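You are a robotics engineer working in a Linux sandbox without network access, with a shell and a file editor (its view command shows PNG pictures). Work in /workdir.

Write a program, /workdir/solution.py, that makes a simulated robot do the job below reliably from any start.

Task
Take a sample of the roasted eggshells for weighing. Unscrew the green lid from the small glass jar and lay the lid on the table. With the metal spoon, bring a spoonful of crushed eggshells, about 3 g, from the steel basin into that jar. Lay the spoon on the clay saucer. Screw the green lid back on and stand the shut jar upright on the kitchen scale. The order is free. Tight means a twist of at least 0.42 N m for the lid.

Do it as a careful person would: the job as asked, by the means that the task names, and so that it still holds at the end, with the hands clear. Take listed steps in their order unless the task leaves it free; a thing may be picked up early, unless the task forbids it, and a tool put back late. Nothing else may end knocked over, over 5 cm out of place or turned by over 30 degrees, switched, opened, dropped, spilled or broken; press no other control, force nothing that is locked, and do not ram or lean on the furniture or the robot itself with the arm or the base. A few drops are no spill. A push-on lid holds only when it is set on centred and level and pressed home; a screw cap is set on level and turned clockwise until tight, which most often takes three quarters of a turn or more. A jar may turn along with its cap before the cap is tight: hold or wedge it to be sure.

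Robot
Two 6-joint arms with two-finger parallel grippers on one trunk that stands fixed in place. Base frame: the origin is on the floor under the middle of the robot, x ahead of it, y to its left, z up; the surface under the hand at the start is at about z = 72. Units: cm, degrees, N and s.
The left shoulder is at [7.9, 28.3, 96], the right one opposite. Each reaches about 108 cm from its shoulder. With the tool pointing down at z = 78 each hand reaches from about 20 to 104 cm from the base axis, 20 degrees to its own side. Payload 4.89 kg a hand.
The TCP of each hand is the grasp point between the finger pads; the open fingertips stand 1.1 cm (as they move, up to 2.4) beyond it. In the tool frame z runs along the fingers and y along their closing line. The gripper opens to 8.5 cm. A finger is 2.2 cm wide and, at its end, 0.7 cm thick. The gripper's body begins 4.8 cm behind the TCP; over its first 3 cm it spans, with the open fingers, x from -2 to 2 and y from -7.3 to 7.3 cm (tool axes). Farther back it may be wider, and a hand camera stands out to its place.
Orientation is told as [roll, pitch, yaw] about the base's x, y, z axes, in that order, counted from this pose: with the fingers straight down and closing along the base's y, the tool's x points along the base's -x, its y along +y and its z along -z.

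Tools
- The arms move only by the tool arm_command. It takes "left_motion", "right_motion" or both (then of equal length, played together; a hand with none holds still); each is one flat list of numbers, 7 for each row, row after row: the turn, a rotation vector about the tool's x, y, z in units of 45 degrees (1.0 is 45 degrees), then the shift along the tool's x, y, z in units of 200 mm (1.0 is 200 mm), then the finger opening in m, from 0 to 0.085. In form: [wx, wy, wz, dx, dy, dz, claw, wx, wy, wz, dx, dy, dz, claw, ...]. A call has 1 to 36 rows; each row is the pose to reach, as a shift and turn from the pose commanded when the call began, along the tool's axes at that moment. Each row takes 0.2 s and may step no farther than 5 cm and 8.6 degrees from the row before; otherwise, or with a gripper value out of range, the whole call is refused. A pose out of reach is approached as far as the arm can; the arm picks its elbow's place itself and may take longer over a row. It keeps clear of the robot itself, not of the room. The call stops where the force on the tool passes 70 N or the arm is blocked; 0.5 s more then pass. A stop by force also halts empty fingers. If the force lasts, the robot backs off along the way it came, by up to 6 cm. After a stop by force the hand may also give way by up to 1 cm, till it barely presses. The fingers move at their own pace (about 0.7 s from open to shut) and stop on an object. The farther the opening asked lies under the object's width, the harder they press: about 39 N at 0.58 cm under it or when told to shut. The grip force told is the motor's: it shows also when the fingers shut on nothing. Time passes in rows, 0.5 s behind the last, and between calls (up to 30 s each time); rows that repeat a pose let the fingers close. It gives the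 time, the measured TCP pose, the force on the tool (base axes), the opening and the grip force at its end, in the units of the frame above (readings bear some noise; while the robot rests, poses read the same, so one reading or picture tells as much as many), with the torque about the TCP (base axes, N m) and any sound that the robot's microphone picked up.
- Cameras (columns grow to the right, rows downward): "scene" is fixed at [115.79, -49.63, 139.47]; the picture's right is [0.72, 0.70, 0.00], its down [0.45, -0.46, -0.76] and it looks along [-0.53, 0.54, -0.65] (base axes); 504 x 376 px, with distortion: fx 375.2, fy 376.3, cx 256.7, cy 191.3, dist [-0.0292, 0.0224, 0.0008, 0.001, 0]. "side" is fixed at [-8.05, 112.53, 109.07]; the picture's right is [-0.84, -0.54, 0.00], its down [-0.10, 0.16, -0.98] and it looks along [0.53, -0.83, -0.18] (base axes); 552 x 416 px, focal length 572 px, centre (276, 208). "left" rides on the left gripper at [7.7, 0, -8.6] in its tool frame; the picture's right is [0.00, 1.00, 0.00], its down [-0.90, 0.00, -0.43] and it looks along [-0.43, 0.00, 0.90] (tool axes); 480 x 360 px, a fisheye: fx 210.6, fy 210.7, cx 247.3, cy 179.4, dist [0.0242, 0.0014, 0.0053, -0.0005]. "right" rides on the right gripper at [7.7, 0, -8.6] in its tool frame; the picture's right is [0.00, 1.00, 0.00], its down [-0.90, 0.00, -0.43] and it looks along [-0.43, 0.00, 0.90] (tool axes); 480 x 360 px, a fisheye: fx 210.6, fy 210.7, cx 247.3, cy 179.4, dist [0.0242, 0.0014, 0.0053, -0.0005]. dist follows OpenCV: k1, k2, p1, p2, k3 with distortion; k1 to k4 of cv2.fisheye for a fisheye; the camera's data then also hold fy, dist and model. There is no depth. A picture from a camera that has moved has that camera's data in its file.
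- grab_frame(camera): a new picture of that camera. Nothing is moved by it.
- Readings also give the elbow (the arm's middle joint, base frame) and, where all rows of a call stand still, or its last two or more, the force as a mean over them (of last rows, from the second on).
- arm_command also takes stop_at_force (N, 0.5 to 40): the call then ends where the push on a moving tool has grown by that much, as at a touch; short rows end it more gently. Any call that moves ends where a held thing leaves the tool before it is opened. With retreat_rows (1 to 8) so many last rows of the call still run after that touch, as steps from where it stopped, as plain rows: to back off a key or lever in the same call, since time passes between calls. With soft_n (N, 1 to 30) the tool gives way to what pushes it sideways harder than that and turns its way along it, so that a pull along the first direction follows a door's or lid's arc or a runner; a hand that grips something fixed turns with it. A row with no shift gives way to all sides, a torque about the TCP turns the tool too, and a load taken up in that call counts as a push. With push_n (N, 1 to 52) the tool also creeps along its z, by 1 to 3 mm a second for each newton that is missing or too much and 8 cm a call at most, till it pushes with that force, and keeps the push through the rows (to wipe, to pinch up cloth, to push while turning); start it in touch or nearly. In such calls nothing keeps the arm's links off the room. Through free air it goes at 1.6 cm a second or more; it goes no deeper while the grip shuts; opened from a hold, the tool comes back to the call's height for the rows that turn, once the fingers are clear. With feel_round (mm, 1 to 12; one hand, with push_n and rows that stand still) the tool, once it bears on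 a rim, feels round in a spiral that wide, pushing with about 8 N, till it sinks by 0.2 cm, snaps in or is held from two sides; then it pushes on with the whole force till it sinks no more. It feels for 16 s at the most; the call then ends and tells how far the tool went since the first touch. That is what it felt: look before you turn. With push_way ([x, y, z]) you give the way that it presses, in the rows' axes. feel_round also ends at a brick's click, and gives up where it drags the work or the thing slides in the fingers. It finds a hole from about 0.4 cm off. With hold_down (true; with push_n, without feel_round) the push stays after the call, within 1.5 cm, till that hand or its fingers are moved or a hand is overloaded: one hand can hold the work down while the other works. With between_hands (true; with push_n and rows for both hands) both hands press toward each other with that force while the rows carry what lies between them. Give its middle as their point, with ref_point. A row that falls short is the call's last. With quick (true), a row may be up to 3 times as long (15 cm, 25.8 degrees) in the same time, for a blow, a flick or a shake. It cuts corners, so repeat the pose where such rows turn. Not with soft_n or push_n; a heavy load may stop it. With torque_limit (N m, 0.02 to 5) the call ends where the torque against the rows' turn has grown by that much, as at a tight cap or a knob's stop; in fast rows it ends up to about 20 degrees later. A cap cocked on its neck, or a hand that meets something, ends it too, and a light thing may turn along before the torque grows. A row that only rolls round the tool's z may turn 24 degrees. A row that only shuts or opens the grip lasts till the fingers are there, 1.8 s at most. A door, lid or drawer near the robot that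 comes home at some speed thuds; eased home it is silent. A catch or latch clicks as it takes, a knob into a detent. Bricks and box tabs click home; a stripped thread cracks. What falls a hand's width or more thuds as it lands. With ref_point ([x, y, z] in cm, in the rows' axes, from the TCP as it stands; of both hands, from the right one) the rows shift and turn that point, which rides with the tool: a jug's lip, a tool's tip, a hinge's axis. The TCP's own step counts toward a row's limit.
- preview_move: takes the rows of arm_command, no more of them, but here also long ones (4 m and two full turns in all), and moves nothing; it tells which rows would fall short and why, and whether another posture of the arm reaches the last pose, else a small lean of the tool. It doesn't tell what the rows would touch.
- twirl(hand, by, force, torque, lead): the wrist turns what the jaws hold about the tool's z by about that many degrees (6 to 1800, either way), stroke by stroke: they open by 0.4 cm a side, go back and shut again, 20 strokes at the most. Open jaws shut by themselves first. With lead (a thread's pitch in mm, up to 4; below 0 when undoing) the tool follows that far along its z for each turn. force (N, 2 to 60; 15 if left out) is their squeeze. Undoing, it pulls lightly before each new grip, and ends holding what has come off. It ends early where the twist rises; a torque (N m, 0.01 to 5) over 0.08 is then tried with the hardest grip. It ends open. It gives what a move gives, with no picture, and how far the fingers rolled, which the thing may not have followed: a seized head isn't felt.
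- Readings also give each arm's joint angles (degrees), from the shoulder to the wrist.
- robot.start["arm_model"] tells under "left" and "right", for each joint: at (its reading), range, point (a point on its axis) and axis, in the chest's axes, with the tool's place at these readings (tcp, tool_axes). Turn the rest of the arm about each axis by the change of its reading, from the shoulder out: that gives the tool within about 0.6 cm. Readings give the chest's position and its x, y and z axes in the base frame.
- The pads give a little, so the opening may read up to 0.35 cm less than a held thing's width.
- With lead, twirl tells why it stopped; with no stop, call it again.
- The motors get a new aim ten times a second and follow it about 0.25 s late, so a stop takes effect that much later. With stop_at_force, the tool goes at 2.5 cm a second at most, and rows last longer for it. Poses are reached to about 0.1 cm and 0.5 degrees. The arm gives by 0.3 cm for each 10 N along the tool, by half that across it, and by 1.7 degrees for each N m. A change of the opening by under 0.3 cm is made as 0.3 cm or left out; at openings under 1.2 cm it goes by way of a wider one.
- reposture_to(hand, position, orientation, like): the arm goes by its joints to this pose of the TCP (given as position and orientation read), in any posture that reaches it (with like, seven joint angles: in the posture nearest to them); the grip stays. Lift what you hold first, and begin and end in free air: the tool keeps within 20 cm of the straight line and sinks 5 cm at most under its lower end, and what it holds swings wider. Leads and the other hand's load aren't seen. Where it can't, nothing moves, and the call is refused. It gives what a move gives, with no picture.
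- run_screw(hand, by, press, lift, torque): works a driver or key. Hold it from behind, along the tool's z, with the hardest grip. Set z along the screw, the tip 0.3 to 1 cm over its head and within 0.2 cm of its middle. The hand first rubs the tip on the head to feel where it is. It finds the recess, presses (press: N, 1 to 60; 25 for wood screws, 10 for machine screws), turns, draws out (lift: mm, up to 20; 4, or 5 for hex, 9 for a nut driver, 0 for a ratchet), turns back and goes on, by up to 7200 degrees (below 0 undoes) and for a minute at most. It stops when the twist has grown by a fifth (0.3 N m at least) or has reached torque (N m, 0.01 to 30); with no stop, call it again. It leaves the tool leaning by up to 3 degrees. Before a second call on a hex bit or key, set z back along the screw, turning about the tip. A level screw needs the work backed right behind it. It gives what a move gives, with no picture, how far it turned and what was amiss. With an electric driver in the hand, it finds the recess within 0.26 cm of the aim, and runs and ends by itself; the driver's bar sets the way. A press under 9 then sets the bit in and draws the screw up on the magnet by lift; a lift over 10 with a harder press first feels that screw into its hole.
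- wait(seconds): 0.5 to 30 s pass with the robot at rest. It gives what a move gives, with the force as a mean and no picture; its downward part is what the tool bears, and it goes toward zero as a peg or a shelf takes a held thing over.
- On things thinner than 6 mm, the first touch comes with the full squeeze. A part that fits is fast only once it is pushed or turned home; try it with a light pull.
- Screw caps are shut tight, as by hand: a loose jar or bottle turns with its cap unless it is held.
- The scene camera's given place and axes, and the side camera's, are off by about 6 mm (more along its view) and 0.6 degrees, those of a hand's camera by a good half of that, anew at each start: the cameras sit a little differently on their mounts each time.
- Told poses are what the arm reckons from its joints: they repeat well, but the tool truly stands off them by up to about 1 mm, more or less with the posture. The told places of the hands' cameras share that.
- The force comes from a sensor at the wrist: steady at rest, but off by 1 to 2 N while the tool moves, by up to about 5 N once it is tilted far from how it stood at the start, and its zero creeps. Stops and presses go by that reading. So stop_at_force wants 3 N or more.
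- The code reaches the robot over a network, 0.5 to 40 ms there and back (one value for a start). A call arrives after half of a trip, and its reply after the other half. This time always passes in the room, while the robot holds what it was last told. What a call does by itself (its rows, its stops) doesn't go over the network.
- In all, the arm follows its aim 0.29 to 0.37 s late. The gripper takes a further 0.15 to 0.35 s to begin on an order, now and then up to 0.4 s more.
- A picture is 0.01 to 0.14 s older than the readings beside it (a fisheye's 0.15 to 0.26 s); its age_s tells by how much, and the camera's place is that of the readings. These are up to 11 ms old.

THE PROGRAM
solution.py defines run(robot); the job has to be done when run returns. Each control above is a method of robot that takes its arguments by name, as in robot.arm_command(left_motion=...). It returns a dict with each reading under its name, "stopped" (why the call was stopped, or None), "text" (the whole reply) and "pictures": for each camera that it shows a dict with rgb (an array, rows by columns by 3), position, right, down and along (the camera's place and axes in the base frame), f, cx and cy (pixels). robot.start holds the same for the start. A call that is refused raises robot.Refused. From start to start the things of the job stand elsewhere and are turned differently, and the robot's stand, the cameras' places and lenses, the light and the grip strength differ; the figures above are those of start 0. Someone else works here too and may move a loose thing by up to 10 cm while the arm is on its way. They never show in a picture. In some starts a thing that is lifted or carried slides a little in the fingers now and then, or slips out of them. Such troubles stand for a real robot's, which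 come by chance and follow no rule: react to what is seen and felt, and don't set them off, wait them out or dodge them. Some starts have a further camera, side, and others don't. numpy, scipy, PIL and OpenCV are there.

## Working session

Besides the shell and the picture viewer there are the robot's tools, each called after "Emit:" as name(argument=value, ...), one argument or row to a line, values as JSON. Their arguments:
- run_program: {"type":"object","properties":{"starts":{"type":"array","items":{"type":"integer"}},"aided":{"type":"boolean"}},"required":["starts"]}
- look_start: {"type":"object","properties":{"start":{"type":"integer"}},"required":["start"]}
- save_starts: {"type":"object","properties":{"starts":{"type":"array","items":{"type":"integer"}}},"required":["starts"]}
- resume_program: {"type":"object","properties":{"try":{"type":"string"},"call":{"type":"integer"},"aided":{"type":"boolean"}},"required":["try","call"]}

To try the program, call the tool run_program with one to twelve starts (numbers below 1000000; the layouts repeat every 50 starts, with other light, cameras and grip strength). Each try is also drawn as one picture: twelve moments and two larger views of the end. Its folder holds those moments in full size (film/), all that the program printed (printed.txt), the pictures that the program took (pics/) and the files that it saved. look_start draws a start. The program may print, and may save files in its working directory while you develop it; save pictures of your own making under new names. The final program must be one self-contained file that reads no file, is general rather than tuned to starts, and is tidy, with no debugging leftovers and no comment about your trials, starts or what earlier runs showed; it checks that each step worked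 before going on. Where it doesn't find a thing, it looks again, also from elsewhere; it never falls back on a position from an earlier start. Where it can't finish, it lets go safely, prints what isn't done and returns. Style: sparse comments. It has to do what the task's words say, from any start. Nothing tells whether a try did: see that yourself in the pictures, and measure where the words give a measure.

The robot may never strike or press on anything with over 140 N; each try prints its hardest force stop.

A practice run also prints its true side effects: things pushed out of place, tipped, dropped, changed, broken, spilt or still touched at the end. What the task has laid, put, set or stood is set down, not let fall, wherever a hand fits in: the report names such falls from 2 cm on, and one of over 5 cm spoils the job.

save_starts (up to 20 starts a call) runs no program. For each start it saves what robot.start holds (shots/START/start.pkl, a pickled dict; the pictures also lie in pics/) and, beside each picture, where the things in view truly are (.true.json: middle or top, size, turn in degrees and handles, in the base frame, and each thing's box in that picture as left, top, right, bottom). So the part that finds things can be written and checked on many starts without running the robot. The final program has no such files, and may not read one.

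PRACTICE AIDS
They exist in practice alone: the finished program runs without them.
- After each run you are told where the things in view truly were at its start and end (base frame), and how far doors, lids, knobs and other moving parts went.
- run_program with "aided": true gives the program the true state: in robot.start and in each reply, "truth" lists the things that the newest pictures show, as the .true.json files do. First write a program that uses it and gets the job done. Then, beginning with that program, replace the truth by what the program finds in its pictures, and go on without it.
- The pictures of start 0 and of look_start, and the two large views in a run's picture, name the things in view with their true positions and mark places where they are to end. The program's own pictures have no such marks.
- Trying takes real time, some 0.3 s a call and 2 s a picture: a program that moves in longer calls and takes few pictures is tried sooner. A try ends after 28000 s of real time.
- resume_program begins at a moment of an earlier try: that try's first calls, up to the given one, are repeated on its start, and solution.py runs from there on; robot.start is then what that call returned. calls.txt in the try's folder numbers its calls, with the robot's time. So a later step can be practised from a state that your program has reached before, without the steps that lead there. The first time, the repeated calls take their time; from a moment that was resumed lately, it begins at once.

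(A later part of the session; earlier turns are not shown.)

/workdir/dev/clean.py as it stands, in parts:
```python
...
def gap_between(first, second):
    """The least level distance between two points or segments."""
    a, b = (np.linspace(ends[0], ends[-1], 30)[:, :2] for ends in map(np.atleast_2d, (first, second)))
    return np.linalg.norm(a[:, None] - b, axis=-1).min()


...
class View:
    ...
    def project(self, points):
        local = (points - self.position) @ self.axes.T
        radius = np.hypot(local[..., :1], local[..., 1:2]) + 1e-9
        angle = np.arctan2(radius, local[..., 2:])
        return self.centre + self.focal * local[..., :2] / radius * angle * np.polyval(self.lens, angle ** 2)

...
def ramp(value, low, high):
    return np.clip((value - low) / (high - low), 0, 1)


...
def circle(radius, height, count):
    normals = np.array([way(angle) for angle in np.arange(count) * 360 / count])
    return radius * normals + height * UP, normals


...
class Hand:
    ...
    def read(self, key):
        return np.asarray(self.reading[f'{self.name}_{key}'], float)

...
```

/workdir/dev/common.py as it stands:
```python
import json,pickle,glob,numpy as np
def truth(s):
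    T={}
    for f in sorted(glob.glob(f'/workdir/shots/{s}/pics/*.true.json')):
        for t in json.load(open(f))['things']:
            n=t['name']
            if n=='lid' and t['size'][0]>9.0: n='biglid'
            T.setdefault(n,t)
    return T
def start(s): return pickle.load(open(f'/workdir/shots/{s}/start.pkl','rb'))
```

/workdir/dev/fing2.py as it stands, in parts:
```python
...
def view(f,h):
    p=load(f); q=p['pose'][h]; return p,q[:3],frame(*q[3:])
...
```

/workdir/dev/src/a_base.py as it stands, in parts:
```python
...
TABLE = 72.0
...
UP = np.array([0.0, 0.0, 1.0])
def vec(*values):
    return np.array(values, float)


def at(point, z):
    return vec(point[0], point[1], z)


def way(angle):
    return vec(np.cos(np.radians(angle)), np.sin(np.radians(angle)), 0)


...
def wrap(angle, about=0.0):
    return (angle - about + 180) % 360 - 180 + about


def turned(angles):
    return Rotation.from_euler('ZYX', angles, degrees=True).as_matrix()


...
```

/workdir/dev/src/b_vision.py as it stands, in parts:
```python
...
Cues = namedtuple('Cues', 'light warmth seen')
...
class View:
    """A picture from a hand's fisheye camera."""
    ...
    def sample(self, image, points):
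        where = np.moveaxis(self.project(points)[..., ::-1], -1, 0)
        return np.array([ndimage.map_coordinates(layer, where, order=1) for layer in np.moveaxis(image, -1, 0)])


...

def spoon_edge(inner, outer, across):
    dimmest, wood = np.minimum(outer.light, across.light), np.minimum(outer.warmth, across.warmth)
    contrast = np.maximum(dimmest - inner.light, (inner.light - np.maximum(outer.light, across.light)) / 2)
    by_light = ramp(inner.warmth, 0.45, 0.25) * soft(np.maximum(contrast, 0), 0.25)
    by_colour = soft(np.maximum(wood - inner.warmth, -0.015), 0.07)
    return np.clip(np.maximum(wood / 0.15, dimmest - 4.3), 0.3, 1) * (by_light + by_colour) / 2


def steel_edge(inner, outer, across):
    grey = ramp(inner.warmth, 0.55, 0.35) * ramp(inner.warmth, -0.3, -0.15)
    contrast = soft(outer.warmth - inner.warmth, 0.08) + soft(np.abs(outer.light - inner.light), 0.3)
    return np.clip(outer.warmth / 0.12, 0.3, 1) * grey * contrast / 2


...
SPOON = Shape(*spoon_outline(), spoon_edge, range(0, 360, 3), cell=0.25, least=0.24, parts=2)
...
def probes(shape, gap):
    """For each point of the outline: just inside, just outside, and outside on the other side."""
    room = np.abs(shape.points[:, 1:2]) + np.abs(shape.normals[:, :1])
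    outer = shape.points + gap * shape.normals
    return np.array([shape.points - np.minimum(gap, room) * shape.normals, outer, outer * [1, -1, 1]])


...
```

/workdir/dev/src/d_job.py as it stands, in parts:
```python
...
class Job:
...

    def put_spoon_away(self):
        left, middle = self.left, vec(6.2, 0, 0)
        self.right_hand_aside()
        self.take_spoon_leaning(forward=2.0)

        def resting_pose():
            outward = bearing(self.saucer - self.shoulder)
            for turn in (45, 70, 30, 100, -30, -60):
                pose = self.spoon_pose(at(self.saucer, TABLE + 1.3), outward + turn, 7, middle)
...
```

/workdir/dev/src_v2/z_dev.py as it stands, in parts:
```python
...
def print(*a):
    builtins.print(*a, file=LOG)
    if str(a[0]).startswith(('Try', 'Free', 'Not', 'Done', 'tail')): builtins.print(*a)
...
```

View /workdir/dev/m.png

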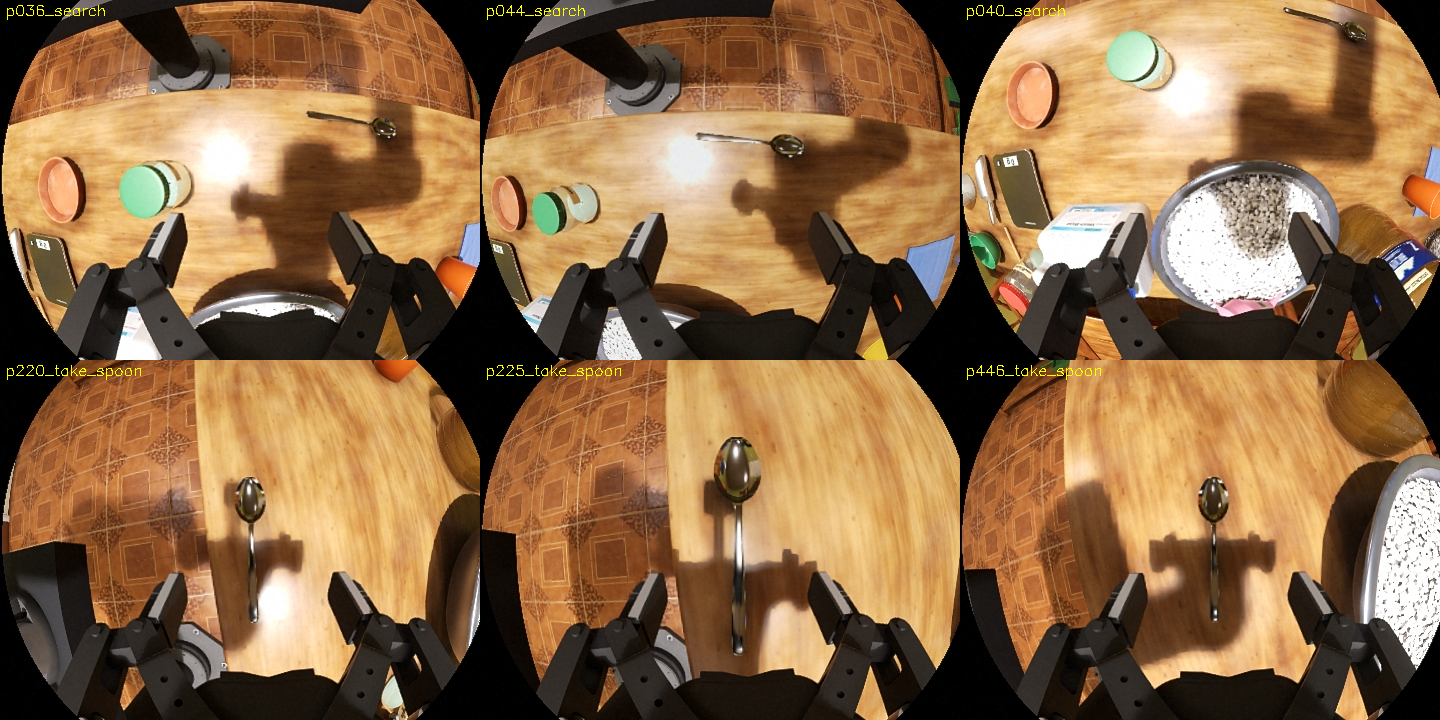

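```bash
cd /workdir/dev; cat vs.py; echo ------; cat vneg.py; echo ------; cat vfeat.py; echo -----; cat vt.py; nproc; ls ../runs | wc -l; ls ../runs/*/*.pkl | wc -l; free -g | head -2
```

```text
from vt import *
shape,name=SH[sys.argv[1]]; shape=shape._replace(least=0.01); want=sys.argv[3:]; ims=[]
def get(w):
    if '/' in w: p=pickle.load(open(f'../runs/{w}.pkl','rb')); return p,p['truth']
    s=int(w[1:-1]); return start(s)['pictures']['left' if w[-1]=='l' else 'right'],list(truth(s).values())
import os; Z=float(os.environ.get("Z",3))
for w in want:
    p,T=get(w); t=tr(T,name); v=View(p); c,_=true_pose(t)
    s=find(v,shape,c,float(sys.argv[2])); im=cv2.resize(p['rgb'][:,:,::-1],None,fx=Z,fy=Z,interpolation=cv2.INTER_CUBIC)
    uv=v.project(s.fitted+shape.points@turned([s.yaw,0,0]).T)*Z+(Z-1)/2
    for u in uv: cv2.circle(im,np.int32(u).tolist(),1,(255,0,255),-1)
    m=np.int32(uv.mean(0)); im=cv2.copyMakeBorder(im,200,200,200,200,0)[m[1]:m[1]+400,m[0]:m[0]+400].copy()
    cv2.putText(im,w+' %.2f'%s.score,(5,15),0,0.5,(0,255,255),1); ims.append(im)
    P=probes(shape,0.45); cu=[v.sample(v.cues,s.fitted+q@turned([s.yaw,0,0]).T) for q in P[:2]]
    print(w,'inner',np.percentile(cu[0][1],[10,50,90]),'outer',np.percentile(cu[1][1],[10,50,90]))
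while len(ims)%4: ims.append(ims[0]*0)
cv2.imwrite('m.png',np.vstack([np.hstack(ims[i:i+4]) for i in range(0,len(ims),4)]))
------
from vt import *
# best false score: paint the true thing as unseen
shape,name=SH[sys.argv[1]]; R=[]
for n,p,T in items(sys.argv[2],len(sys.argv)<4):
    t=tr(T,name)
    if not t: continue
    v=View(p); c=at(t['centre'],TABLE); yaw=t['yaw']+(90 if name=='kitchen scale' else 0)
    m=v.cues[...,2].copy(); P=c+probes(shape,1.5)[1]@turned(yaw).T
    cv2.fillConvexPoly(m,cv2.convexHull(np.int32(v.project(P))),0); v.cues[...,2]=m
    s=scan(v,shape,v.position,32); R.append((round(float(s.score),2),n,s.place[:2].round()))
R.sort(key=lambda r:r[0]); print(len(R),R[len(R)//2],*R[-6:],sep='\n')
------
from vt import *
shape,name=SH['spoon']; shape=shape._replace(least=-1)
def feats(v,s):
    T=turned(s.yaw).T; i,o,a=np.swapaxes(v.sample(s.place+probes(shape,0.35)@T),0,1); o2=v.sample(s.place+probes(shape,1.1)[1]@T)
    b=shape.points[:,0]>3; e=shape.edge(i,o,a)
    core=v.sample(s.place+np.concatenate([(shape.points[b]-[6.4,0,1.25])*k+[6.4,0,1.25] for k in (.2,.5,.75)])@T)
    return np.array([s.score,e[b].mean(),e[~b].mean(),(o2[0][b].mean()-core[0].mean()),(o2[1][b].mean()-core[1].mean()),core[1].mean(),core[1].std(),o2[1].mean(),o2[1].min(),o2[1].max(),np.abs(o2[1]-o[1]).mean()])
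part=int(sys.argv[1]); out=[]
for k,(n,p,T) in enumerate(list(items('00[79]*/[lr][12]'))+list(items('00[359]*/sp[78]*',False))):
    t=tr(T,name)
    if not t or k%2!=part: continue
    v=View(p); c=at(t['centre'],TABLE); yaw=t['yaw']
    vis=v.sample(c+shape.points@turned(yaw).T)[2].mean()
    if vis>0.9: out.append((1,n,feats(v,find(v,shape._replace(turns=[yaw-2,yaw,yaw+2]),c,1.5))))
    m=v.cues[...,2].copy(); P=c+probes(shape,1.5)[1]@turned(yaw).T
    cv2.fillConvexPoly(m,cv2.convexHull(np.int32(v.project(P))),0); v.cues[...,2]=m
    s=find(v,shape,vec(45,v.position[1]),25); out.append((0,n+str(s.place[:2].round()),feats(v,s)))
pickle.dump(out,open(f'f{part}.pk','wb'))
-----
import sys,glob,pickle,time
exec(open('src/a_base.py').read()+open('src/b_vision.py').read())
from common import truth,start
np.set_printoptions(precision=2,suppress=True,linewidth=200)
def tr(T,name):
    for t in T or []:
        if t['name']==name and not (name=='lid' and t['size'][0]>9): return t
def items(pat='*',shots=True):
    if shots:
      for s in range(40):
        st=start(s); T=list(truth(s).values())
        for h in ('left','right'): yield f's{s}{h[0]}',st['pictures'][h],T
    for f in sorted(glob.glob(f'../runs/{pat}.pkl')):
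        p=pickle.load(open(f,'rb'))
        if p.get('model')=='fisheye': yield f[8:-4],p,p['truth']
SH={'spoon':(SPOON,'spoon'),'scale':(SCALE,'kitchen scale'),'basin':(BASIN,'steel basin'),'saucer':(SAUCER,'plant saucer'),'lid':(LID,'lid')}
def true_pose(t):
    name=t['name']; c=at(t['centre'],TABLE); yaw=t['yaw']+(90 if name=='kitchen scale' else 0)
    if name=='spoon': c-=3*way(yaw)
    if name=='lid': c[2]=JAR_TOP if t['centre'][2]>78 else TABLE+LID_HEIGHT
    return c,yaw
if __name__=='__main__':
    shape,name=SH[sys.argv[1]]; least=shape.least; shape=shape._replace(least=0.01); reach=float(sys.argv[2]); R=[]
    for n,p,T in items(sys.argv[3],len(sys.argv)<5):
        t=tr(T,name)
        if not t: continue
        v=View(p); c,yaw=true_pose(t)
        vis=v.sample(v.cues,c+shape.points@turned([yaw,0,0]).T)[2].mean()
        ang=np.degrees(np.arctan2(apart(c,v.position),v.position[2]-c[2]-shape.points[0,2]))
        if vis<0.6 or ang>48: continue
        t0=time.time(); s=find(v,shape,c+np.random.uniform(-.5,.5,3)*[reach,reach,0],reach)
        if s is None: print(n,'NONE'); continue
        e=apart(s.place,c); R.append((s.score,e))
        if e>1.2 or s.score<least+0.07 or len(sys.argv)>=5: print(n,'vis %.2f ang %.0f'%(vis,ang),'err',(s.place-c)[:2],'%.1f'%(wrap(s.yaw-yaw) if len(shape.turns)>1 else 0),'score %.2f'%s.score,'dz %.2f'%(s.fitted[2]-c[2]),'%.1fs'%(time.time()-t0))
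    R=np.array(R); ok=R[:,1]<1.5
    print(len(R),'ok',ok.sum(),'score pct',np.percentile(R[ok,0],[0,10,50,100]),'err',np.percentile(R[ok,1],[50,90]))
2
62
2201
               total        used        free      shared  buff/cache   available
Mem:               3           0           3           0           0           3
```

```bash
cd /workdir/dev; Z=3 python vs.py spoon 1.5 016_start16/p036_search 016_start16/p044_search 016_start16/p040_search 016_start16/p220_take_spoon; grep -h "FIND spoon" ../runs/01[3-6]*/log.txt | grep -o "score [0-9.]*" | sort | uniq -c | awk '{printf "%s:%s ", $3,$1}'; grep -c "FIND spoon None" ../runs/01[3-6]*/log.txt | grep -v ":0"
```

```text
016_start16/p036_search inner [0.17 0.3  0.36] outer [0.21 0.38 0.48]
016_start16/p044_search inner [0.05 0.11 0.34] outer [0.11 0.21 0.5 ]
016_start16/p040_search inner [0.17 0.23 0.34] outer [0.19 0.32 0.39]
016_start16/p220_take_spoon inner [0.06 0.21 0.31] outer [0.2  0.34 0.47]
0.24:3 0.25:9 0.26:3 0.27:6 0.28:6 0.29:5 0.30:5 0.31:7 0.32:7 0.33:4 0.34:4 0.35:4 0.36:6 0.37:6 0.38:8 0.39:5 0.40:4 0.41:3 0.42:8 0.43:14 0.44:12 0.45:8 0.46:6 0.47:14 0.48:7 0.49:10 0.50:12 0.51:11 0.52:16 0.53:9 0.54:9 0.55:10 0.56:12 0.57:3 0.58:4 0.59:3 0.60:1 0.61:2 0.62:2 ../runs/014_start15/log.txt:2
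../runs/014_start24/log.txt:2
../runs/014_start5/log.txt:2
../runs/015_start12/log.txt:1
../runs/015_start14/log.txt:2
../runs/015_start18/log.txt:2
../runs/015_start20/log.txt:2
../runs/015_start5/log.txt:2
../runs/015_start8/log.txt:5
../runs/016_start1/log.txt:3
../runs/016_start16/log.txt:15
../runs/016_start68/log.txt:2
../runs/016_start71/log.txt:2
```

View /workdir/dev/m.png

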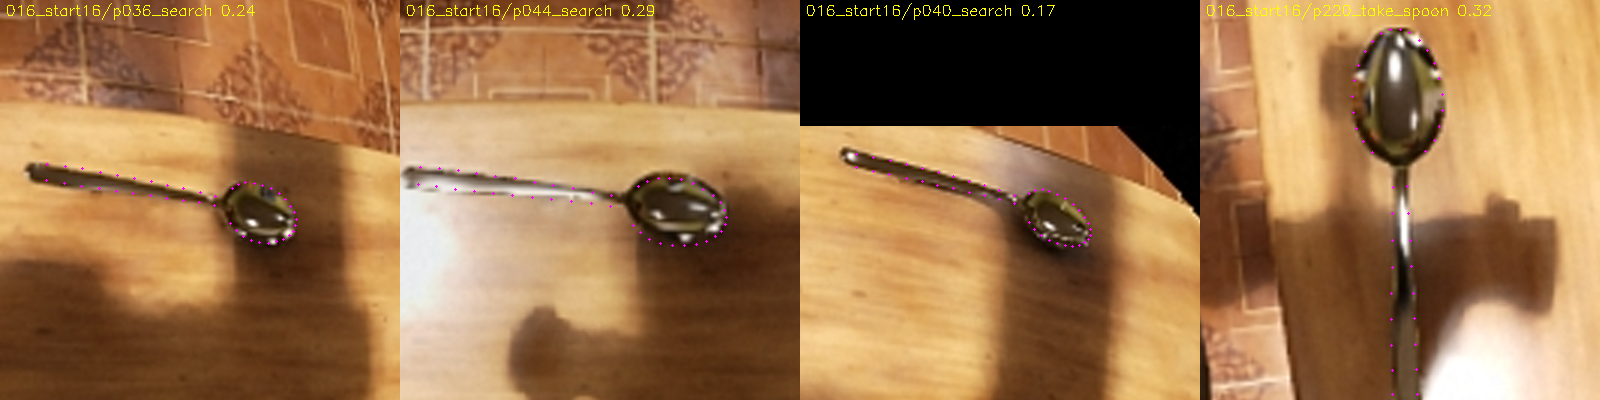

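```bash
cd /workdir/dev; cat > vd.py <<'EOF'
# spoon detector benchmark: true score and best false score per picture
import sys,glob,pickle,time,os
exec(open('src/a_base.py').read()+open(os.environ.get('VIS','src/b_vision.py')).read())
from common import truth,start
from multiprocessing import Pool
cv2.setNumThreads(1)
def tr(T,name):
    for t in T or []:
        if t['name']==name: return t
def names():
    L=sorted(glob.glob('../runs/01[0-9]_*/p*_search.pkl')+glob.glob('../runs/01[0-9]_*/p*_take_spoon.pkl')+glob.glob('../runs/01[0-9]_*/p*_put_spoon_away.pkl'))
    out=[]; keys=set()
    for f in L:
        p=pickle.load(open(f,'rb')); t=tr(p['truth'],'spoon')
        if p.get('hand','left')!='left' or p['truth'] is None: continue
        if t and t['centre'][2]>75.5: continue
        k=(f.split('/')[2],tuple(np.round(np.array(p['position'])/3)),t and tuple(np.round(t['centre'])))
        if k in keys: continue
        keys.add(k); out.append(f)
    return out
def load(f):
    p=pickle.load(open(f,'rb')); v=View(p); t=tr(p['truth'],'spoon'); c=yaw=None; vis=0
    if t:
        yaw=t['yaw']; c=at(t['centre'],TABLE+(1.7 if t['centre'][2]>73.8 else 0))-3*way(yaw)
        vis=v.sample(v.cues,c+SPOON.points@turned([yaw,0,0]).T)[-1].mean()
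    if 'search' in f or c is None: around,reach=vec(min(v.position[0],84-2-22),v.position[1],TABLE),22
    else: around,reach=c+vec(.07,-.11,0),12
    inside=c is not None and np.abs(c-around)[:2].max()<reach-0.5 and abs(c[2]-around[2])<.1
    return p,v,c,yaw,vis*inside,around,reach
def maps(view,shape,around,reach):
    cell = shape.cell
    half, rim = int(reach / cell), int(np.hypot(*shape.points.T[:2]).max() / cell) + 8
    axis = np.arange(-half - rim, half + rim + 1) * cell
    grid = around + np.stack(np.broadcast_arrays(axis[:, None], axis, 0), -1)
    cues = view.sample(view.cues, grid + shape.points[:, 2].mean() * UP)
    places = grid[rim:-rim, rim:-rim]
    off_robot = places[..., 0] > 25
    def shifted(offset):
        i, j = rim + np.rint(offset[:2] / cell).astype(int)
        return Cues(*cues[:, i:i + 2 * half + 1, j:j + 2 * half + 1])
    def support(part):
        total = count = 0
        for points in part:
            q = list(map(shifted, points))
            seen = q[0].seen * q[1].seen
            total, count = total + seen * shape.edge(*q), count + seen
        return np.maximum(total, 0) / np.maximum(count, 0.75 * len(part))
    parts = np.array_split(np.swapaxes(probes(shape, 1.5 * cell), 0, 1), shape.parts)
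    return places,np.array([off_robot*np.prod([support(part @ turned([yaw, 0, 0]).T) for part in parts], axis=0) ** (1 / shape.parts) for yaw in shape.turns])
def one(f):
    p,v,c,yaw,vis,around,reach=load(f)
    places,S=maps(v,SPOON,around,reach); Y=np.array(SPOON.turns); true=None
    if c is not None:
        d=np.linalg.norm((places-c)[...,:2],axis=-1)[None]; a=np.abs(wrap(Y-yaw))[:,None,None]
        T=S*(d<1.3)*(a<6); k=np.unravel_index(T.argmax(),T.shape); true=(T[k],places[k[1:]],Y[k[0]])
        S=S*~((d<3)&(a<14))
    F=[]
    for _ in range(25):
        k=np.unravel_index(S.argmax(),S.shape); F.append((S[k],places[k[1:]],Y[k[0]]))
        S[np.abs(wrap(Y-Y[k[0]]))<10,max(0,k[1]-6):k[1]+7,max(0,k[2]-6):k[2]+7]=0
    return f,vis,true,F
def report(R):
    for kind in ('search','take_spoon','put_spoon'):
        r=[x for x in R if kind in x[0]]; t=np.array([x[2][0] for x in r if x[1]>0.85]); f=np.array([x[3][0][0] for x in r]); m=np.array([x[2][0]-x[3][0][0] for x in r if x[1]>0.85])
        P=lambda a,q:np.round(np.percentile(a,q),2)
        print(kind,len(r),len(t),'true',P(t,[0,3,10,25,50]),'false',P(f,[50,75,90,97,100]),'margin',P(m,[0,3,10,25,50]),'wrong',(m<0).sum())
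if __name__=='__main__':
    t0=time.time(); N=names()
    with Pool(2) as P: R=P.map(one,N)
    pickle.dump(R,open(f'vd_{sys.argv[1]}.pk','wb')); report(R); print(time.time()-t0)
EOF
OMP_NUM_THREADS=1 timeout 570 python vd.py base
```

```text
search 182 72 true [0.16 0.24 0.27 0.32 0.4 ] false [0.2  0.24 0.28 0.42 0.52] margin [-0.04 -0.01  0.06  0.12  0.17] wrong 3
take_spoon 184 164 true [0.22 0.27 0.3  0.42 0.48] false [0.25 0.27 0.32 0.52 0.6 ] margin [-0.01  0.07  0.11  0.17  0.23] wrong 1
put_spoon 29 23 true [0.32 0.33 0.35 0.36 0.4 ] false [0.27 0.32 0.35 0.35 0.37] margin [0.05 0.05 0.06 0.09 0.1 ] wrong 0
175.88559484481812
```

```bash
cd /workdir/dev; cat > vd2.py <<'EOF'
from vd import *
R=pickle.load(open(f'vd_{sys.argv[1]}.pk','rb')); mode=sys.argv[2]
if mode=='false': sel=[(x[0],x[3][0],x) for x in sorted(R,key=lambda x:-x[3][0][0])[:24]]
else: sel=[(x[0],x[2],x) for x in sorted([x for x in R if x[1]>.85],key=lambda x:x[2][0])[:24]]
ims=[]
for f,(s,pl,yaw),x in sel:
    p,v,*_=load(f); im=p['rgb'][:,:,::-1].copy()
    uv=v.project(pl+SPOON.points@turned([yaw,0,0]).T); m=np.int32(uv.mean(0)); h=int(max(60,np.ptp(uv,axis=0).max()*.7)); Z=128/h
    im=cv2.resize(cv2.copyMakeBorder(im,400,400,400,400,0)[m[1]+400-h:m[1]+400+h,m[0]+400-h:m[0]+400+h],(256,256))
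    for u in uv: cv2.circle(im,np.int32((u-m+.5)*Z+128).tolist(),1,(255,0,255),-1)
    cv2.putText(im,f[8:-4].replace('start','')[:18]+' %.2f/%.2f'%(x[2][0] if x[2] else 0,x[3][0][0]),(3,12),0,0.42,(0,255,255),1); ims.append(im)
cv2.imwrite('m.png',np.vstack([np.hstack(ims[i:i+6]) for i in range(0,24,6)]))
EOF
python vd2.py base false
```

```text
(no output)
```

View /workdir/dev/m.png

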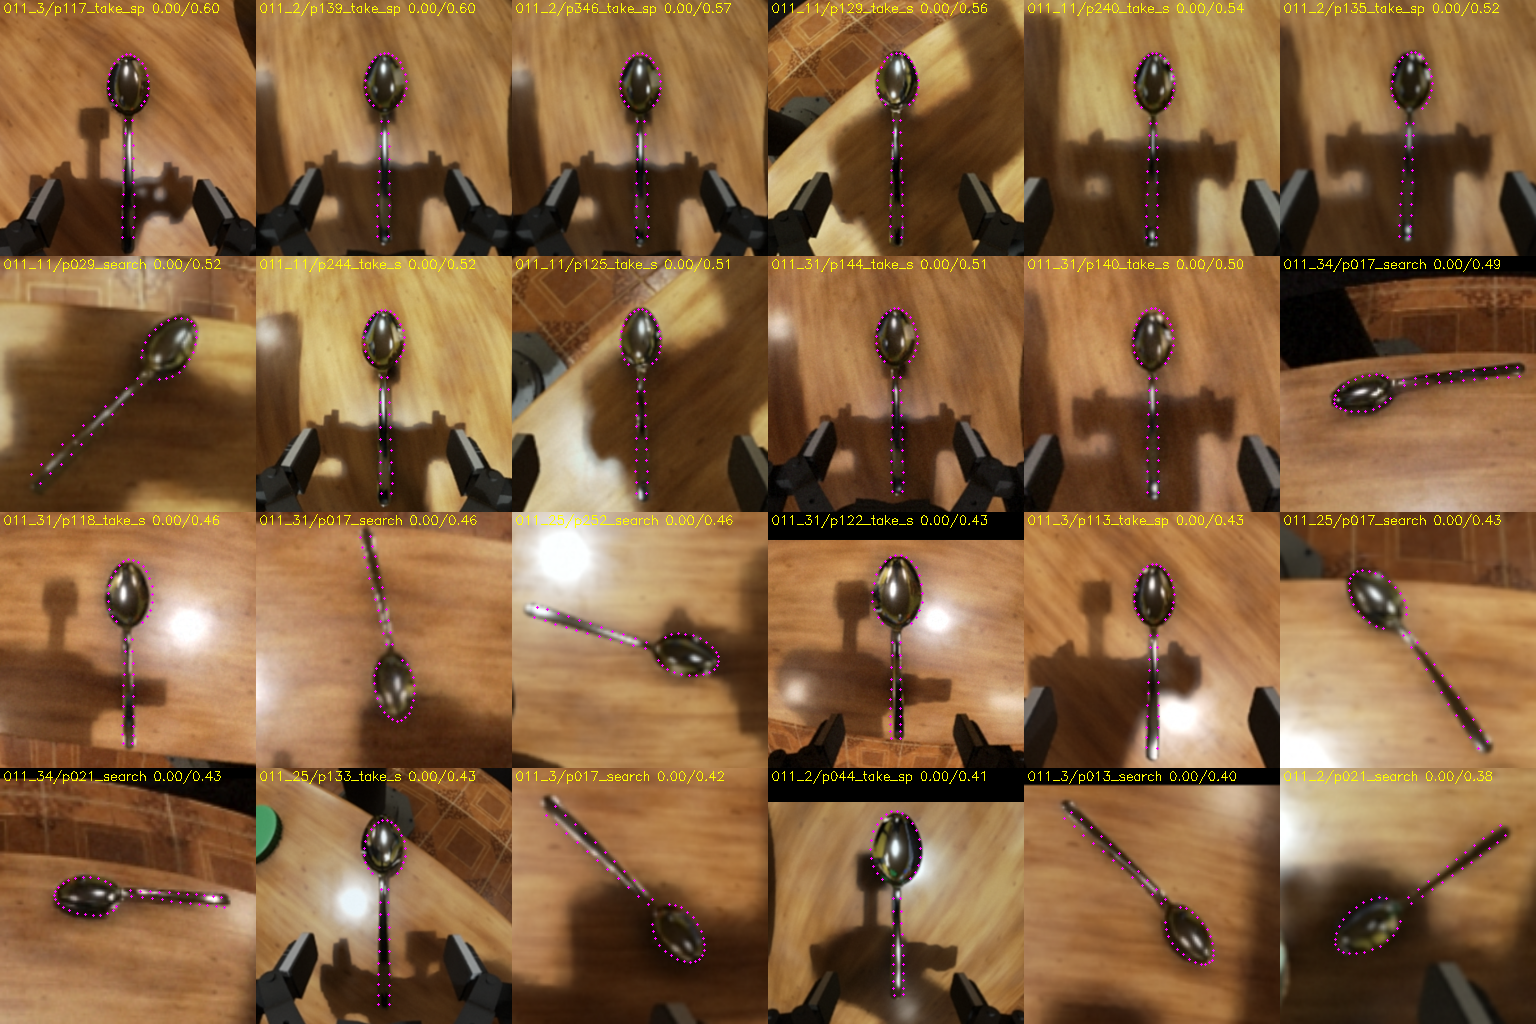

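```bash
cd /workdir/dev; sed -i "s/        if t and t\['centre'\]\[2\]>75.5: continue/        if t and t['centre'][2]>75.5 or (not t and '011_' in f): continue/" vd.py; python - <<'EOF'
from vd import *
R=[x for x in pickle.load(open('vd_base.pk','rb')) if x[2] or '011_' not in x[0]]; pickle.dump(R,open('vd_base.pk','wb')); report(R)
EOF
python vd2.py base true; cp m.png m2.png; python vd2.py base false
```

```text
search 152 72 true [0.16 0.24 0.27 0.32 0.4 ] false [0.2  0.23 0.26 0.28 0.31] margin [-0.04 -0.01  0.06  0.12  0.17] wrong 3
take_spoon 167 164 true [0.22 0.27 0.3  0.42 0.48] false [0.24 0.26 0.28 0.31 0.35] margin [-0.01  0.07  0.11  0.17  0.23] wrong 1
put_spoon 23 23 true [0.32 0.33 0.35 0.36 0.4 ] false [0.28 0.32 0.34 0.36 0.37] margin [0.05 0.05 0.06 0.09 0.1 ] wrong 0
```

View /workdir/dev/m.png

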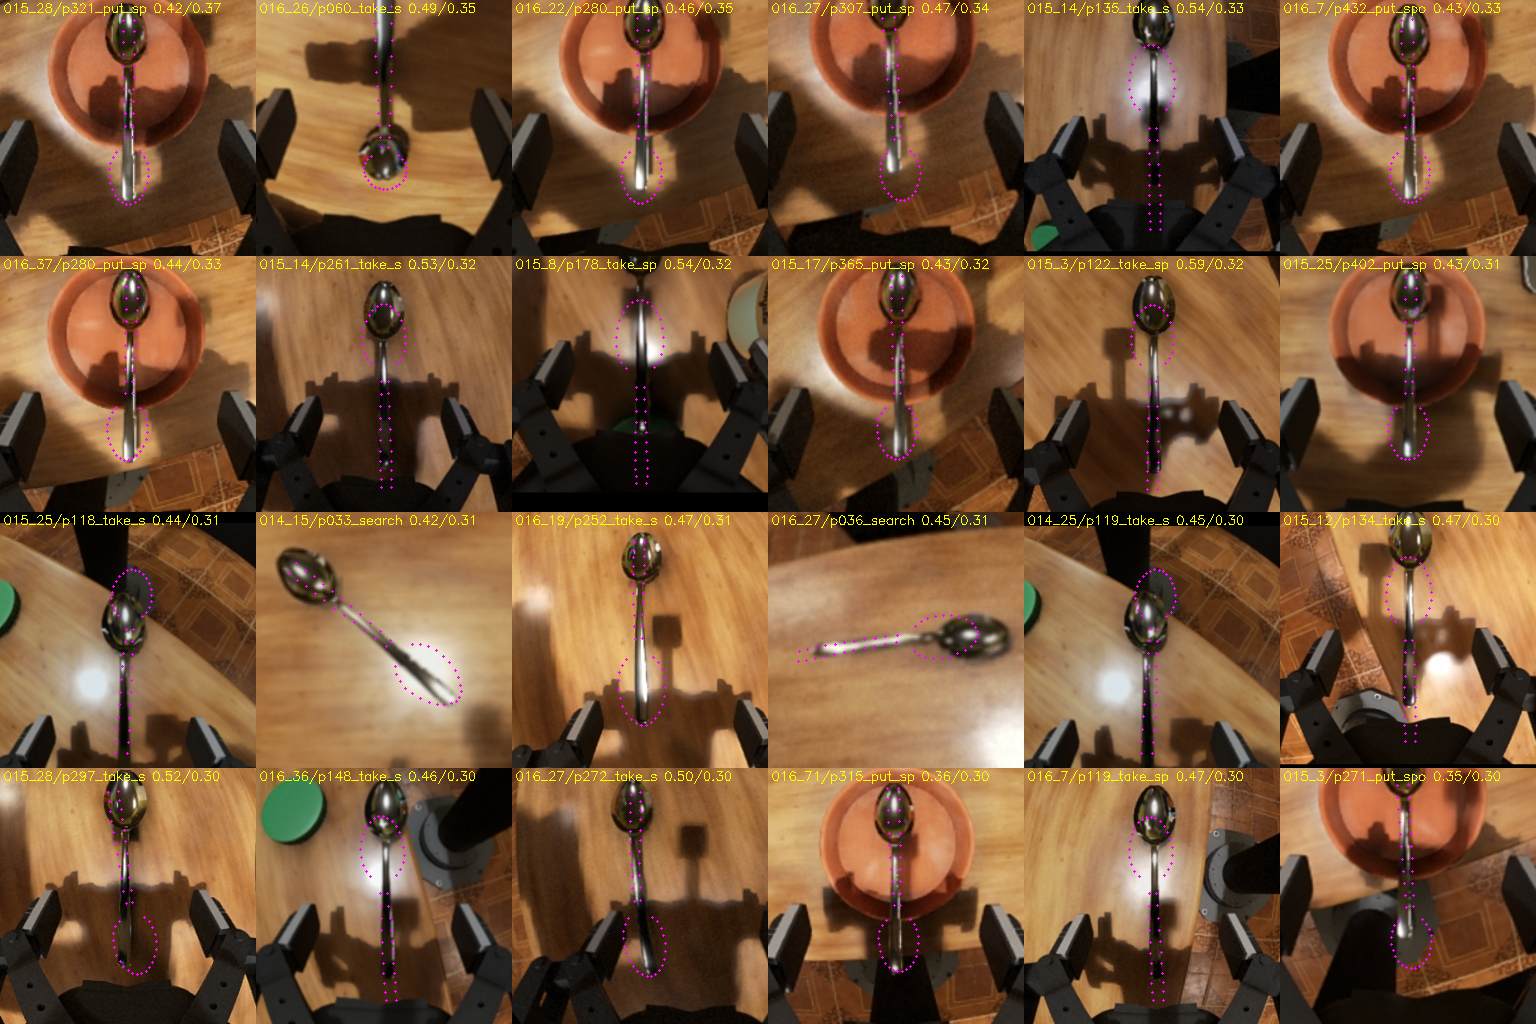

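View /workdir/dev/m2.png

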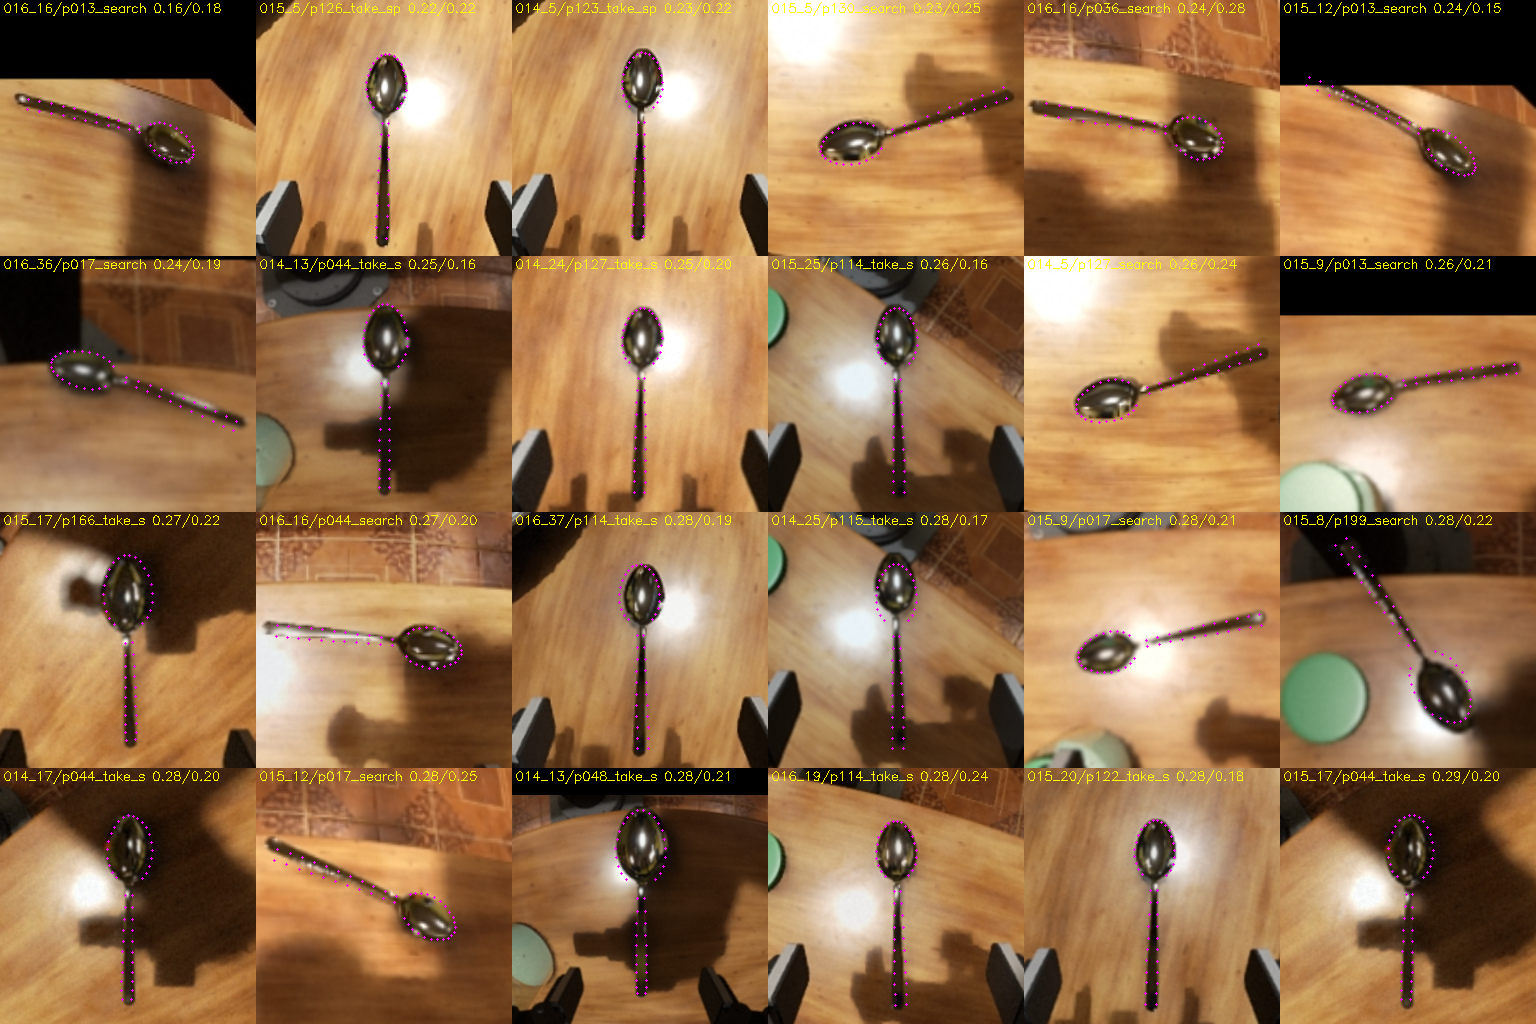

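```bash
cd /workdir/dev; cat > vd3.py <<'EOF'
# gather probe cues for true and false candidates
from vd import *
Rs=[{x[0]:x for x in pickle.load(open(f'vd_{n}.pk','rb'))} for n in sys.argv[1:]]
P=probes(SPOON,0.375)[:3]; far=SPOON.points+1.0*SPOON.normals
room=np.abs(SPOON.points[:,1:2])+np.abs(SPOON.normals[:,:1])
core=SPOON.points-np.minimum(1.2,room)*SPOON.normals
P=np.array([*P,far,far*[1,-1,1],core,SPOON.points]); P[...,2]=SPOON.points[:,2].mean()
X=[];M=[]
for i,f in enumerate(Rs[0]):
    p,v,c,yaw,vis,around,reach=load(f)
    sm=cv2.GaussianBlur(v.rgb,(0,0),0.6)+8; L=np.log(sm.mean(2)); W=np.log(sm[...,0]/sm[...,1]); B=np.log(sm[...,1]/sm[...,2]); seen=v.cues[...,-1]
    busy=cv2.GaussianBlur(np.abs(L-cv2.GaussianBlur(L,(0,0),1.5)),(0,0),1.2)
    img=np.dstack([L,W,B,busy,seen,0*L+np.median(W[seen>0]),0*L+np.percentile(W[seen>0],85)])
    C=[]; keys=set()
    for R in Rs:
        x=R[f]
        for lab,(s,pl,y) in ([(1,x[2])] if x[1]>.85 else [])+[(0,k) for k in x[3]]:
            k=(round(pl[0],2),round(pl[1],2),y)
            if k in keys: continue
            keys.add(k)
            onsp=c is not None and gap_between([pl-5*way(y),pl+11*way(y)],[c-5*way(yaw),c+11*way(yaw)])<1.5
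            C.append((lab,pl,y,onsp))
    if Rs[0][f][1]>.85:
        _,pl,y=Rs[-1][f][2]
        for dx,dy in ((1,0),(-1,0),(0,1),(0,-1)): C.append((1,pl+vec(dx,dy,0)*.25,y,True))
    for lab,pl,y,onsp in C:
        off=P@turned([y,0,0]).T; off[...,:2]=np.rint(off[...,:2]/.25)*.25
        X.append(v.sample(img,pl+off).astype(np.float32)); M.append((i,lab,onsp,int(f.split('start')[1].split('/')[0]),Rs[0][f][1]))
pickle.dump((np.array(X),np.array(M)),open('vd_X.pk','wb')); print(np.array(X).shape)
EOF
python vd3.py base; python -c "import torch" ; python -c "import sklearn"; python -c "import jax"
```

```text
(9845, 7, 7, 44)Traceback (most recent call last):
  File "<string>", line 1, in <module>
    import torch
ModuleNotFoundError: No module named 'torch'
Traceback (most recent call last):
  File "<string>", line 1, in <module>
    import sklearn
ModuleNotFoundError: No module named 'sklearn'
Traceback (most recent call last):
  File "<string>", line 1, in <module>
    import jax
ModuleNotFoundError: No module named 'jax'
```

```bash
cd /workdir/dev; cat > vd4.py <<'EOF'
import pickle,sys,numpy as np
from collections import namedtuple
from scipy.optimize import minimize
np.set_printoptions(precision=2,suppress=True,linewidth=200)
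X,M=pickle.load(open('vd_X.pk','rb')); pic,lab,onsp,st,vis=M.T; pic=pic.astype(int)
Q=namedtuple('Q','L W B T S m m85')
I,O,A,F,FA,C,E=[Q(*[np.ascontiguousarray(X[:,c,k]) for c in range(7)]) for k in range(7)]
seen=I.S*O.S
soft=lambda v,s: v/(np.abs(v)+abs(s)); ramp=lambda v,a,b: np.clip((v-a)/(b-a),0,1); mn,mx=np.minimum,np.maximum
def total(e,parts=((0,22),(22,44))):
    e=e*seen; s=1
    for a,b in parts: s=s*mx(e[:,a:b].mean(1),1e-4)/mx(seen[:,a:b].mean(1),.75)
    return s**(1/len(parts))
def per(s,mask):
    o=np.full(pic.max()+1,-1.0); np.maximum.at(o,pic[mask],s[mask]); return o
def stats(s): return per(s,lab==1),per(s,(lab==0)&((onsp==0)|(vis<.85))),per(s,(lab==0))
def loss(s):
    t,f,g=stats(s); ok=t>0; lt=np.log(t[ok]); lf=np.log(f[f>0]); m=lt-np.log(g[ok]); k=7
    return np.log(2*np.sqrt(np.exp(-k*lt).mean()*np.exp(k*lf).mean())+1.0*np.exp(-k*m/2*1.4).mean())
def show(s):
    t,f,g=stats(s); ok=t>0
    print('  loss %.2f'%loss(s),'true',np.percentile(t[ok],[0,2,10,50]),'false',np.percentile(f[f>0],[50,90,98,100]),'ratio',np.percentile(t[ok]/g[ok],[0,2,10,50]),flush=True)
dim,bri,wood=mn(O.L,A.L),mx(O.L,A.L),mn(O.W,A.W)
def base(p):
    c=mx(dim-I.L,(I.L-bri)*p[0]); bl=ramp(I.W,p[1],p[2])*soft(mx(c,0),p[3]); bc=soft(mx(wood-I.W,p[4]/10),p[5]/3)
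    return total(np.clip(mx(wood/p[6],dim-4.3),p[7],1)*(p[8]*bl+(1-p[8])*bc))
base.p=[.5,.45,.25,.25,-.15,.21,.15,.3,.5]
def rel(p):
    c=mx(dim-I.L,(I.L-bri)*p[0]); bl=ramp(I.W-I.m,p[1],p[2])*soft(mx(c,0),p[3]); bc=soft(mx(wood-I.W,p[4]/10),p[5]/3)
    return total(np.clip(mx(wood/p[6],dim-4.3),p[7],1)*(p[8]*bl+(1-p[8])*bc))
rel.p=[.5,.15,-.05,.25,-.15,.21,.15,.3,.5]
def tex(p):
    c=mx(dim-I.L,(I.L-bri)*p[0]); bl=ramp(I.W,p[1],p[2])*soft(mx(c,0),p[3]); bc=soft(mx(wood-I.W,p[4]/10),p[5]/3)
    bt=mx(I.T-mx(O.T,A.T),0)/(I.T+p[10]/10)
    return total(np.clip(mx(wood/p[6],dim-4.3),p[7],1)*(p[8]*bl+(1-p[8])*bc+p[9]*bt))
tex.p=base.p+[.5,.2]
def texfar(p):
    c=mx(dim-I.L,(I.L-bri)*p[0]); bl=ramp(I.W,p[1],p[2])*soft(mx(c,0),p[3]); bc=soft(mx(wood-I.W,p[4]/10),p[5]/3)
    bt=mx(C.T-mx(F.T,FA.T),0)/(C.T+p[10]/10)
    return total(np.clip(mx(wood/p[6],dim-4.3),p[7],1)*(p[8]*bl+(1-p[8])*bc+p[9]*bt))
texfar.p=base.p+[.5,.2]
def mult(p):
    c=mx(mx(dim-I.L,(I.L-bri)*p[0]),0)+10*p[1]*mx(wood-I.W,0)
    return total(soft(c,p[2])*soft(I.T,p[3]/10)*ramp(I.W,p[4],p[5])*np.clip(mx(wood/p[6],dim-4.3),p[7],1))
mult.p=[.5,.3,.5,.3,.55,.3,.15,.3]
def mult2(p):
    c=mx(mx(O.L-I.L,(I.L-O.L)*p[0]),0)+10*p[1]*mx(O.W-I.W,0)
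    return total(soft(c,p[2])*I.T/(I.T+p[3]/10+abs(p[8])*mx(O.T,A.T))*ramp(I.W,p[4],p[5])*np.clip(mx(wood/p[6],dim-4.3),p[7],1))
mult2.p=mult.p+[.5]
def mult3(p):
    c=mx(mx(dim-I.L,(I.L-bri)*p[0]),0)+10*p[1]*mx(wood-I.W,0)
    return total(soft(c,p[2])*C.T/(C.T+p[3]/10+abs(p[8])*F.T)*ramp(I.W,p[4],p[5])*np.clip(mx(wood/p[6],dim-4.3),p[7],1))
mult3.p=mult.p+[.5]
def fit(n):
    f=globals()[n]
    r=minimize(lambda p:loss(f(p.astype(np.float32)))+0.02*((p-f.p)**2).sum(),f.p,method='L-BFGS-B',options=dict(eps=4e-3,maxiter=25,maxfun=450))
    print(n,r.x); show(f(r.x))
if __name__=='__main__':
    show(base(base.p))
    from multiprocessing import Pool
    with Pool(2) as P: P.map(fit,sys.argv[1:],1)
EOF
OMP_NUM_THREADS=1 timeout 570 python vd4.py base rel tex texfar mult mult2 mult3
```

```text
  loss -0.78 true [0.16 0.24 0.29 0.45] false [0.17 0.21 0.25 0.28] ratio [0.85 1.09 1.33 1.86]
rel [-0.11  0.5   0.16  1.18 -0.94  0.78  0.21  0.55  0.67]
  loss -2.38 true [0.1  0.12 0.16 0.22] false [0.05 0.07 0.09 0.1 ] ratio [1.18 1.59 1.9  2.29]
base [-0.11  0.38  0.38  0.89 -0.59  0.63  0.21  0.28  0.66]
  loss -2.35 true [0.12 0.14 0.18 0.25] false [0.05 0.08 0.1  0.12] ratio [1.16 1.38 1.85 2.36]
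tex [-0.14  0.39  0.39  0.87 -0.67  0.52  0.21  0.43  0.72  0.15  0.78]
  loss -2.38 true [0.15 0.18 0.22 0.3 ] false [0.06 0.1  0.12 0.15] ratio [1.12 1.49 1.82 2.25]
texfar [ 0.36  0.38  0.38  0.38 -0.35  0.35  0.34  0.35  0.7   0.21  0.31]
  loss -1.73 true [0.2  0.28 0.35 0.46] false [0.11 0.17 0.21 0.27] ratio [0.76 1.32 1.6  1.93]
mult [-0.2   0.24  1.36  0.4   0.46  0.3   0.24  0.32]
  loss -2.30 true [0.1  0.14 0.17 0.23] false [0.05 0.08 0.1  0.11] ratio [1.3  1.49 1.81 2.2 ]
mult2 [-0.    0.2   1.39  0.47  0.83  0.24  0.24  0.32  1.18]
  loss -2.41 true [0.08 0.1  0.13 0.16] false [0.03 0.05 0.07 0.07] ratio [1.33 1.49 1.75 2.14]
mult3 [ 0.26  0.2   0.75 -0.02  0.44  0.29  0.26  0.35  0.6 ]
  loss -2.16 true [0.16 0.22 0.27 0.37] false [0.07 0.12 0.16 0.2 ] ratio [1.13 1.44 1.77 2.19]
```

```bash
cd /workdir/dev; python - <<'EOF'
s=open('src/b_vision.py').read()
a=s.index('def spoon_edge'); b=s.index('def steel_edge')
new='''def spoon_edge(inner, outer, across):
    dimmest, wood = np.minimum(outer.light, across.light), np.minimum(outer.warmth, across.warmth)
    by_light = soft(np.maximum(dimmest - inner.light, 0), 1.1)
    by_colour = soft(np.maximum(wood - inner.warmth, -0.09), 0.25)
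    return np.clip(np.maximum(wood / 0.2, dimmest - 4.3), 0.5, 1) * (2 * by_light + by_colour) / 1.5


'''
open('v_a.py','w').write(s[:a]+new+s[b:])
EOF
OMP_NUM_THREADS=1 VIS=v_a.py python vd.py a; python vd3.py base a; VIS=v_a.py python vd2.py a true; cp m.png m2.png; VIS=v_a.py python vd2.py a false
```

```text
search 152 72 true [0.18 0.21 0.31 0.35 0.42] false [0.15 0.18 0.19 0.21 0.28] margin [0.04 0.07 0.15 0.2  0.25] wrong 0
take_spoon 167 164 true [0.22 0.31 0.38 0.45 0.49] false [0.21 0.25 0.27 0.31 0.36] margin [0.07 0.16 0.2  0.24 0.27] wrong 0
put_spoon 23 23 true [0.35 0.36 0.38 0.41 0.47] false [0.22 0.24 0.24 0.26 0.29] margin [0.18 0.19 0.19 0.21 0.24] wrong 0
104.11582112312317
(17151, 7, 7, 44)
```

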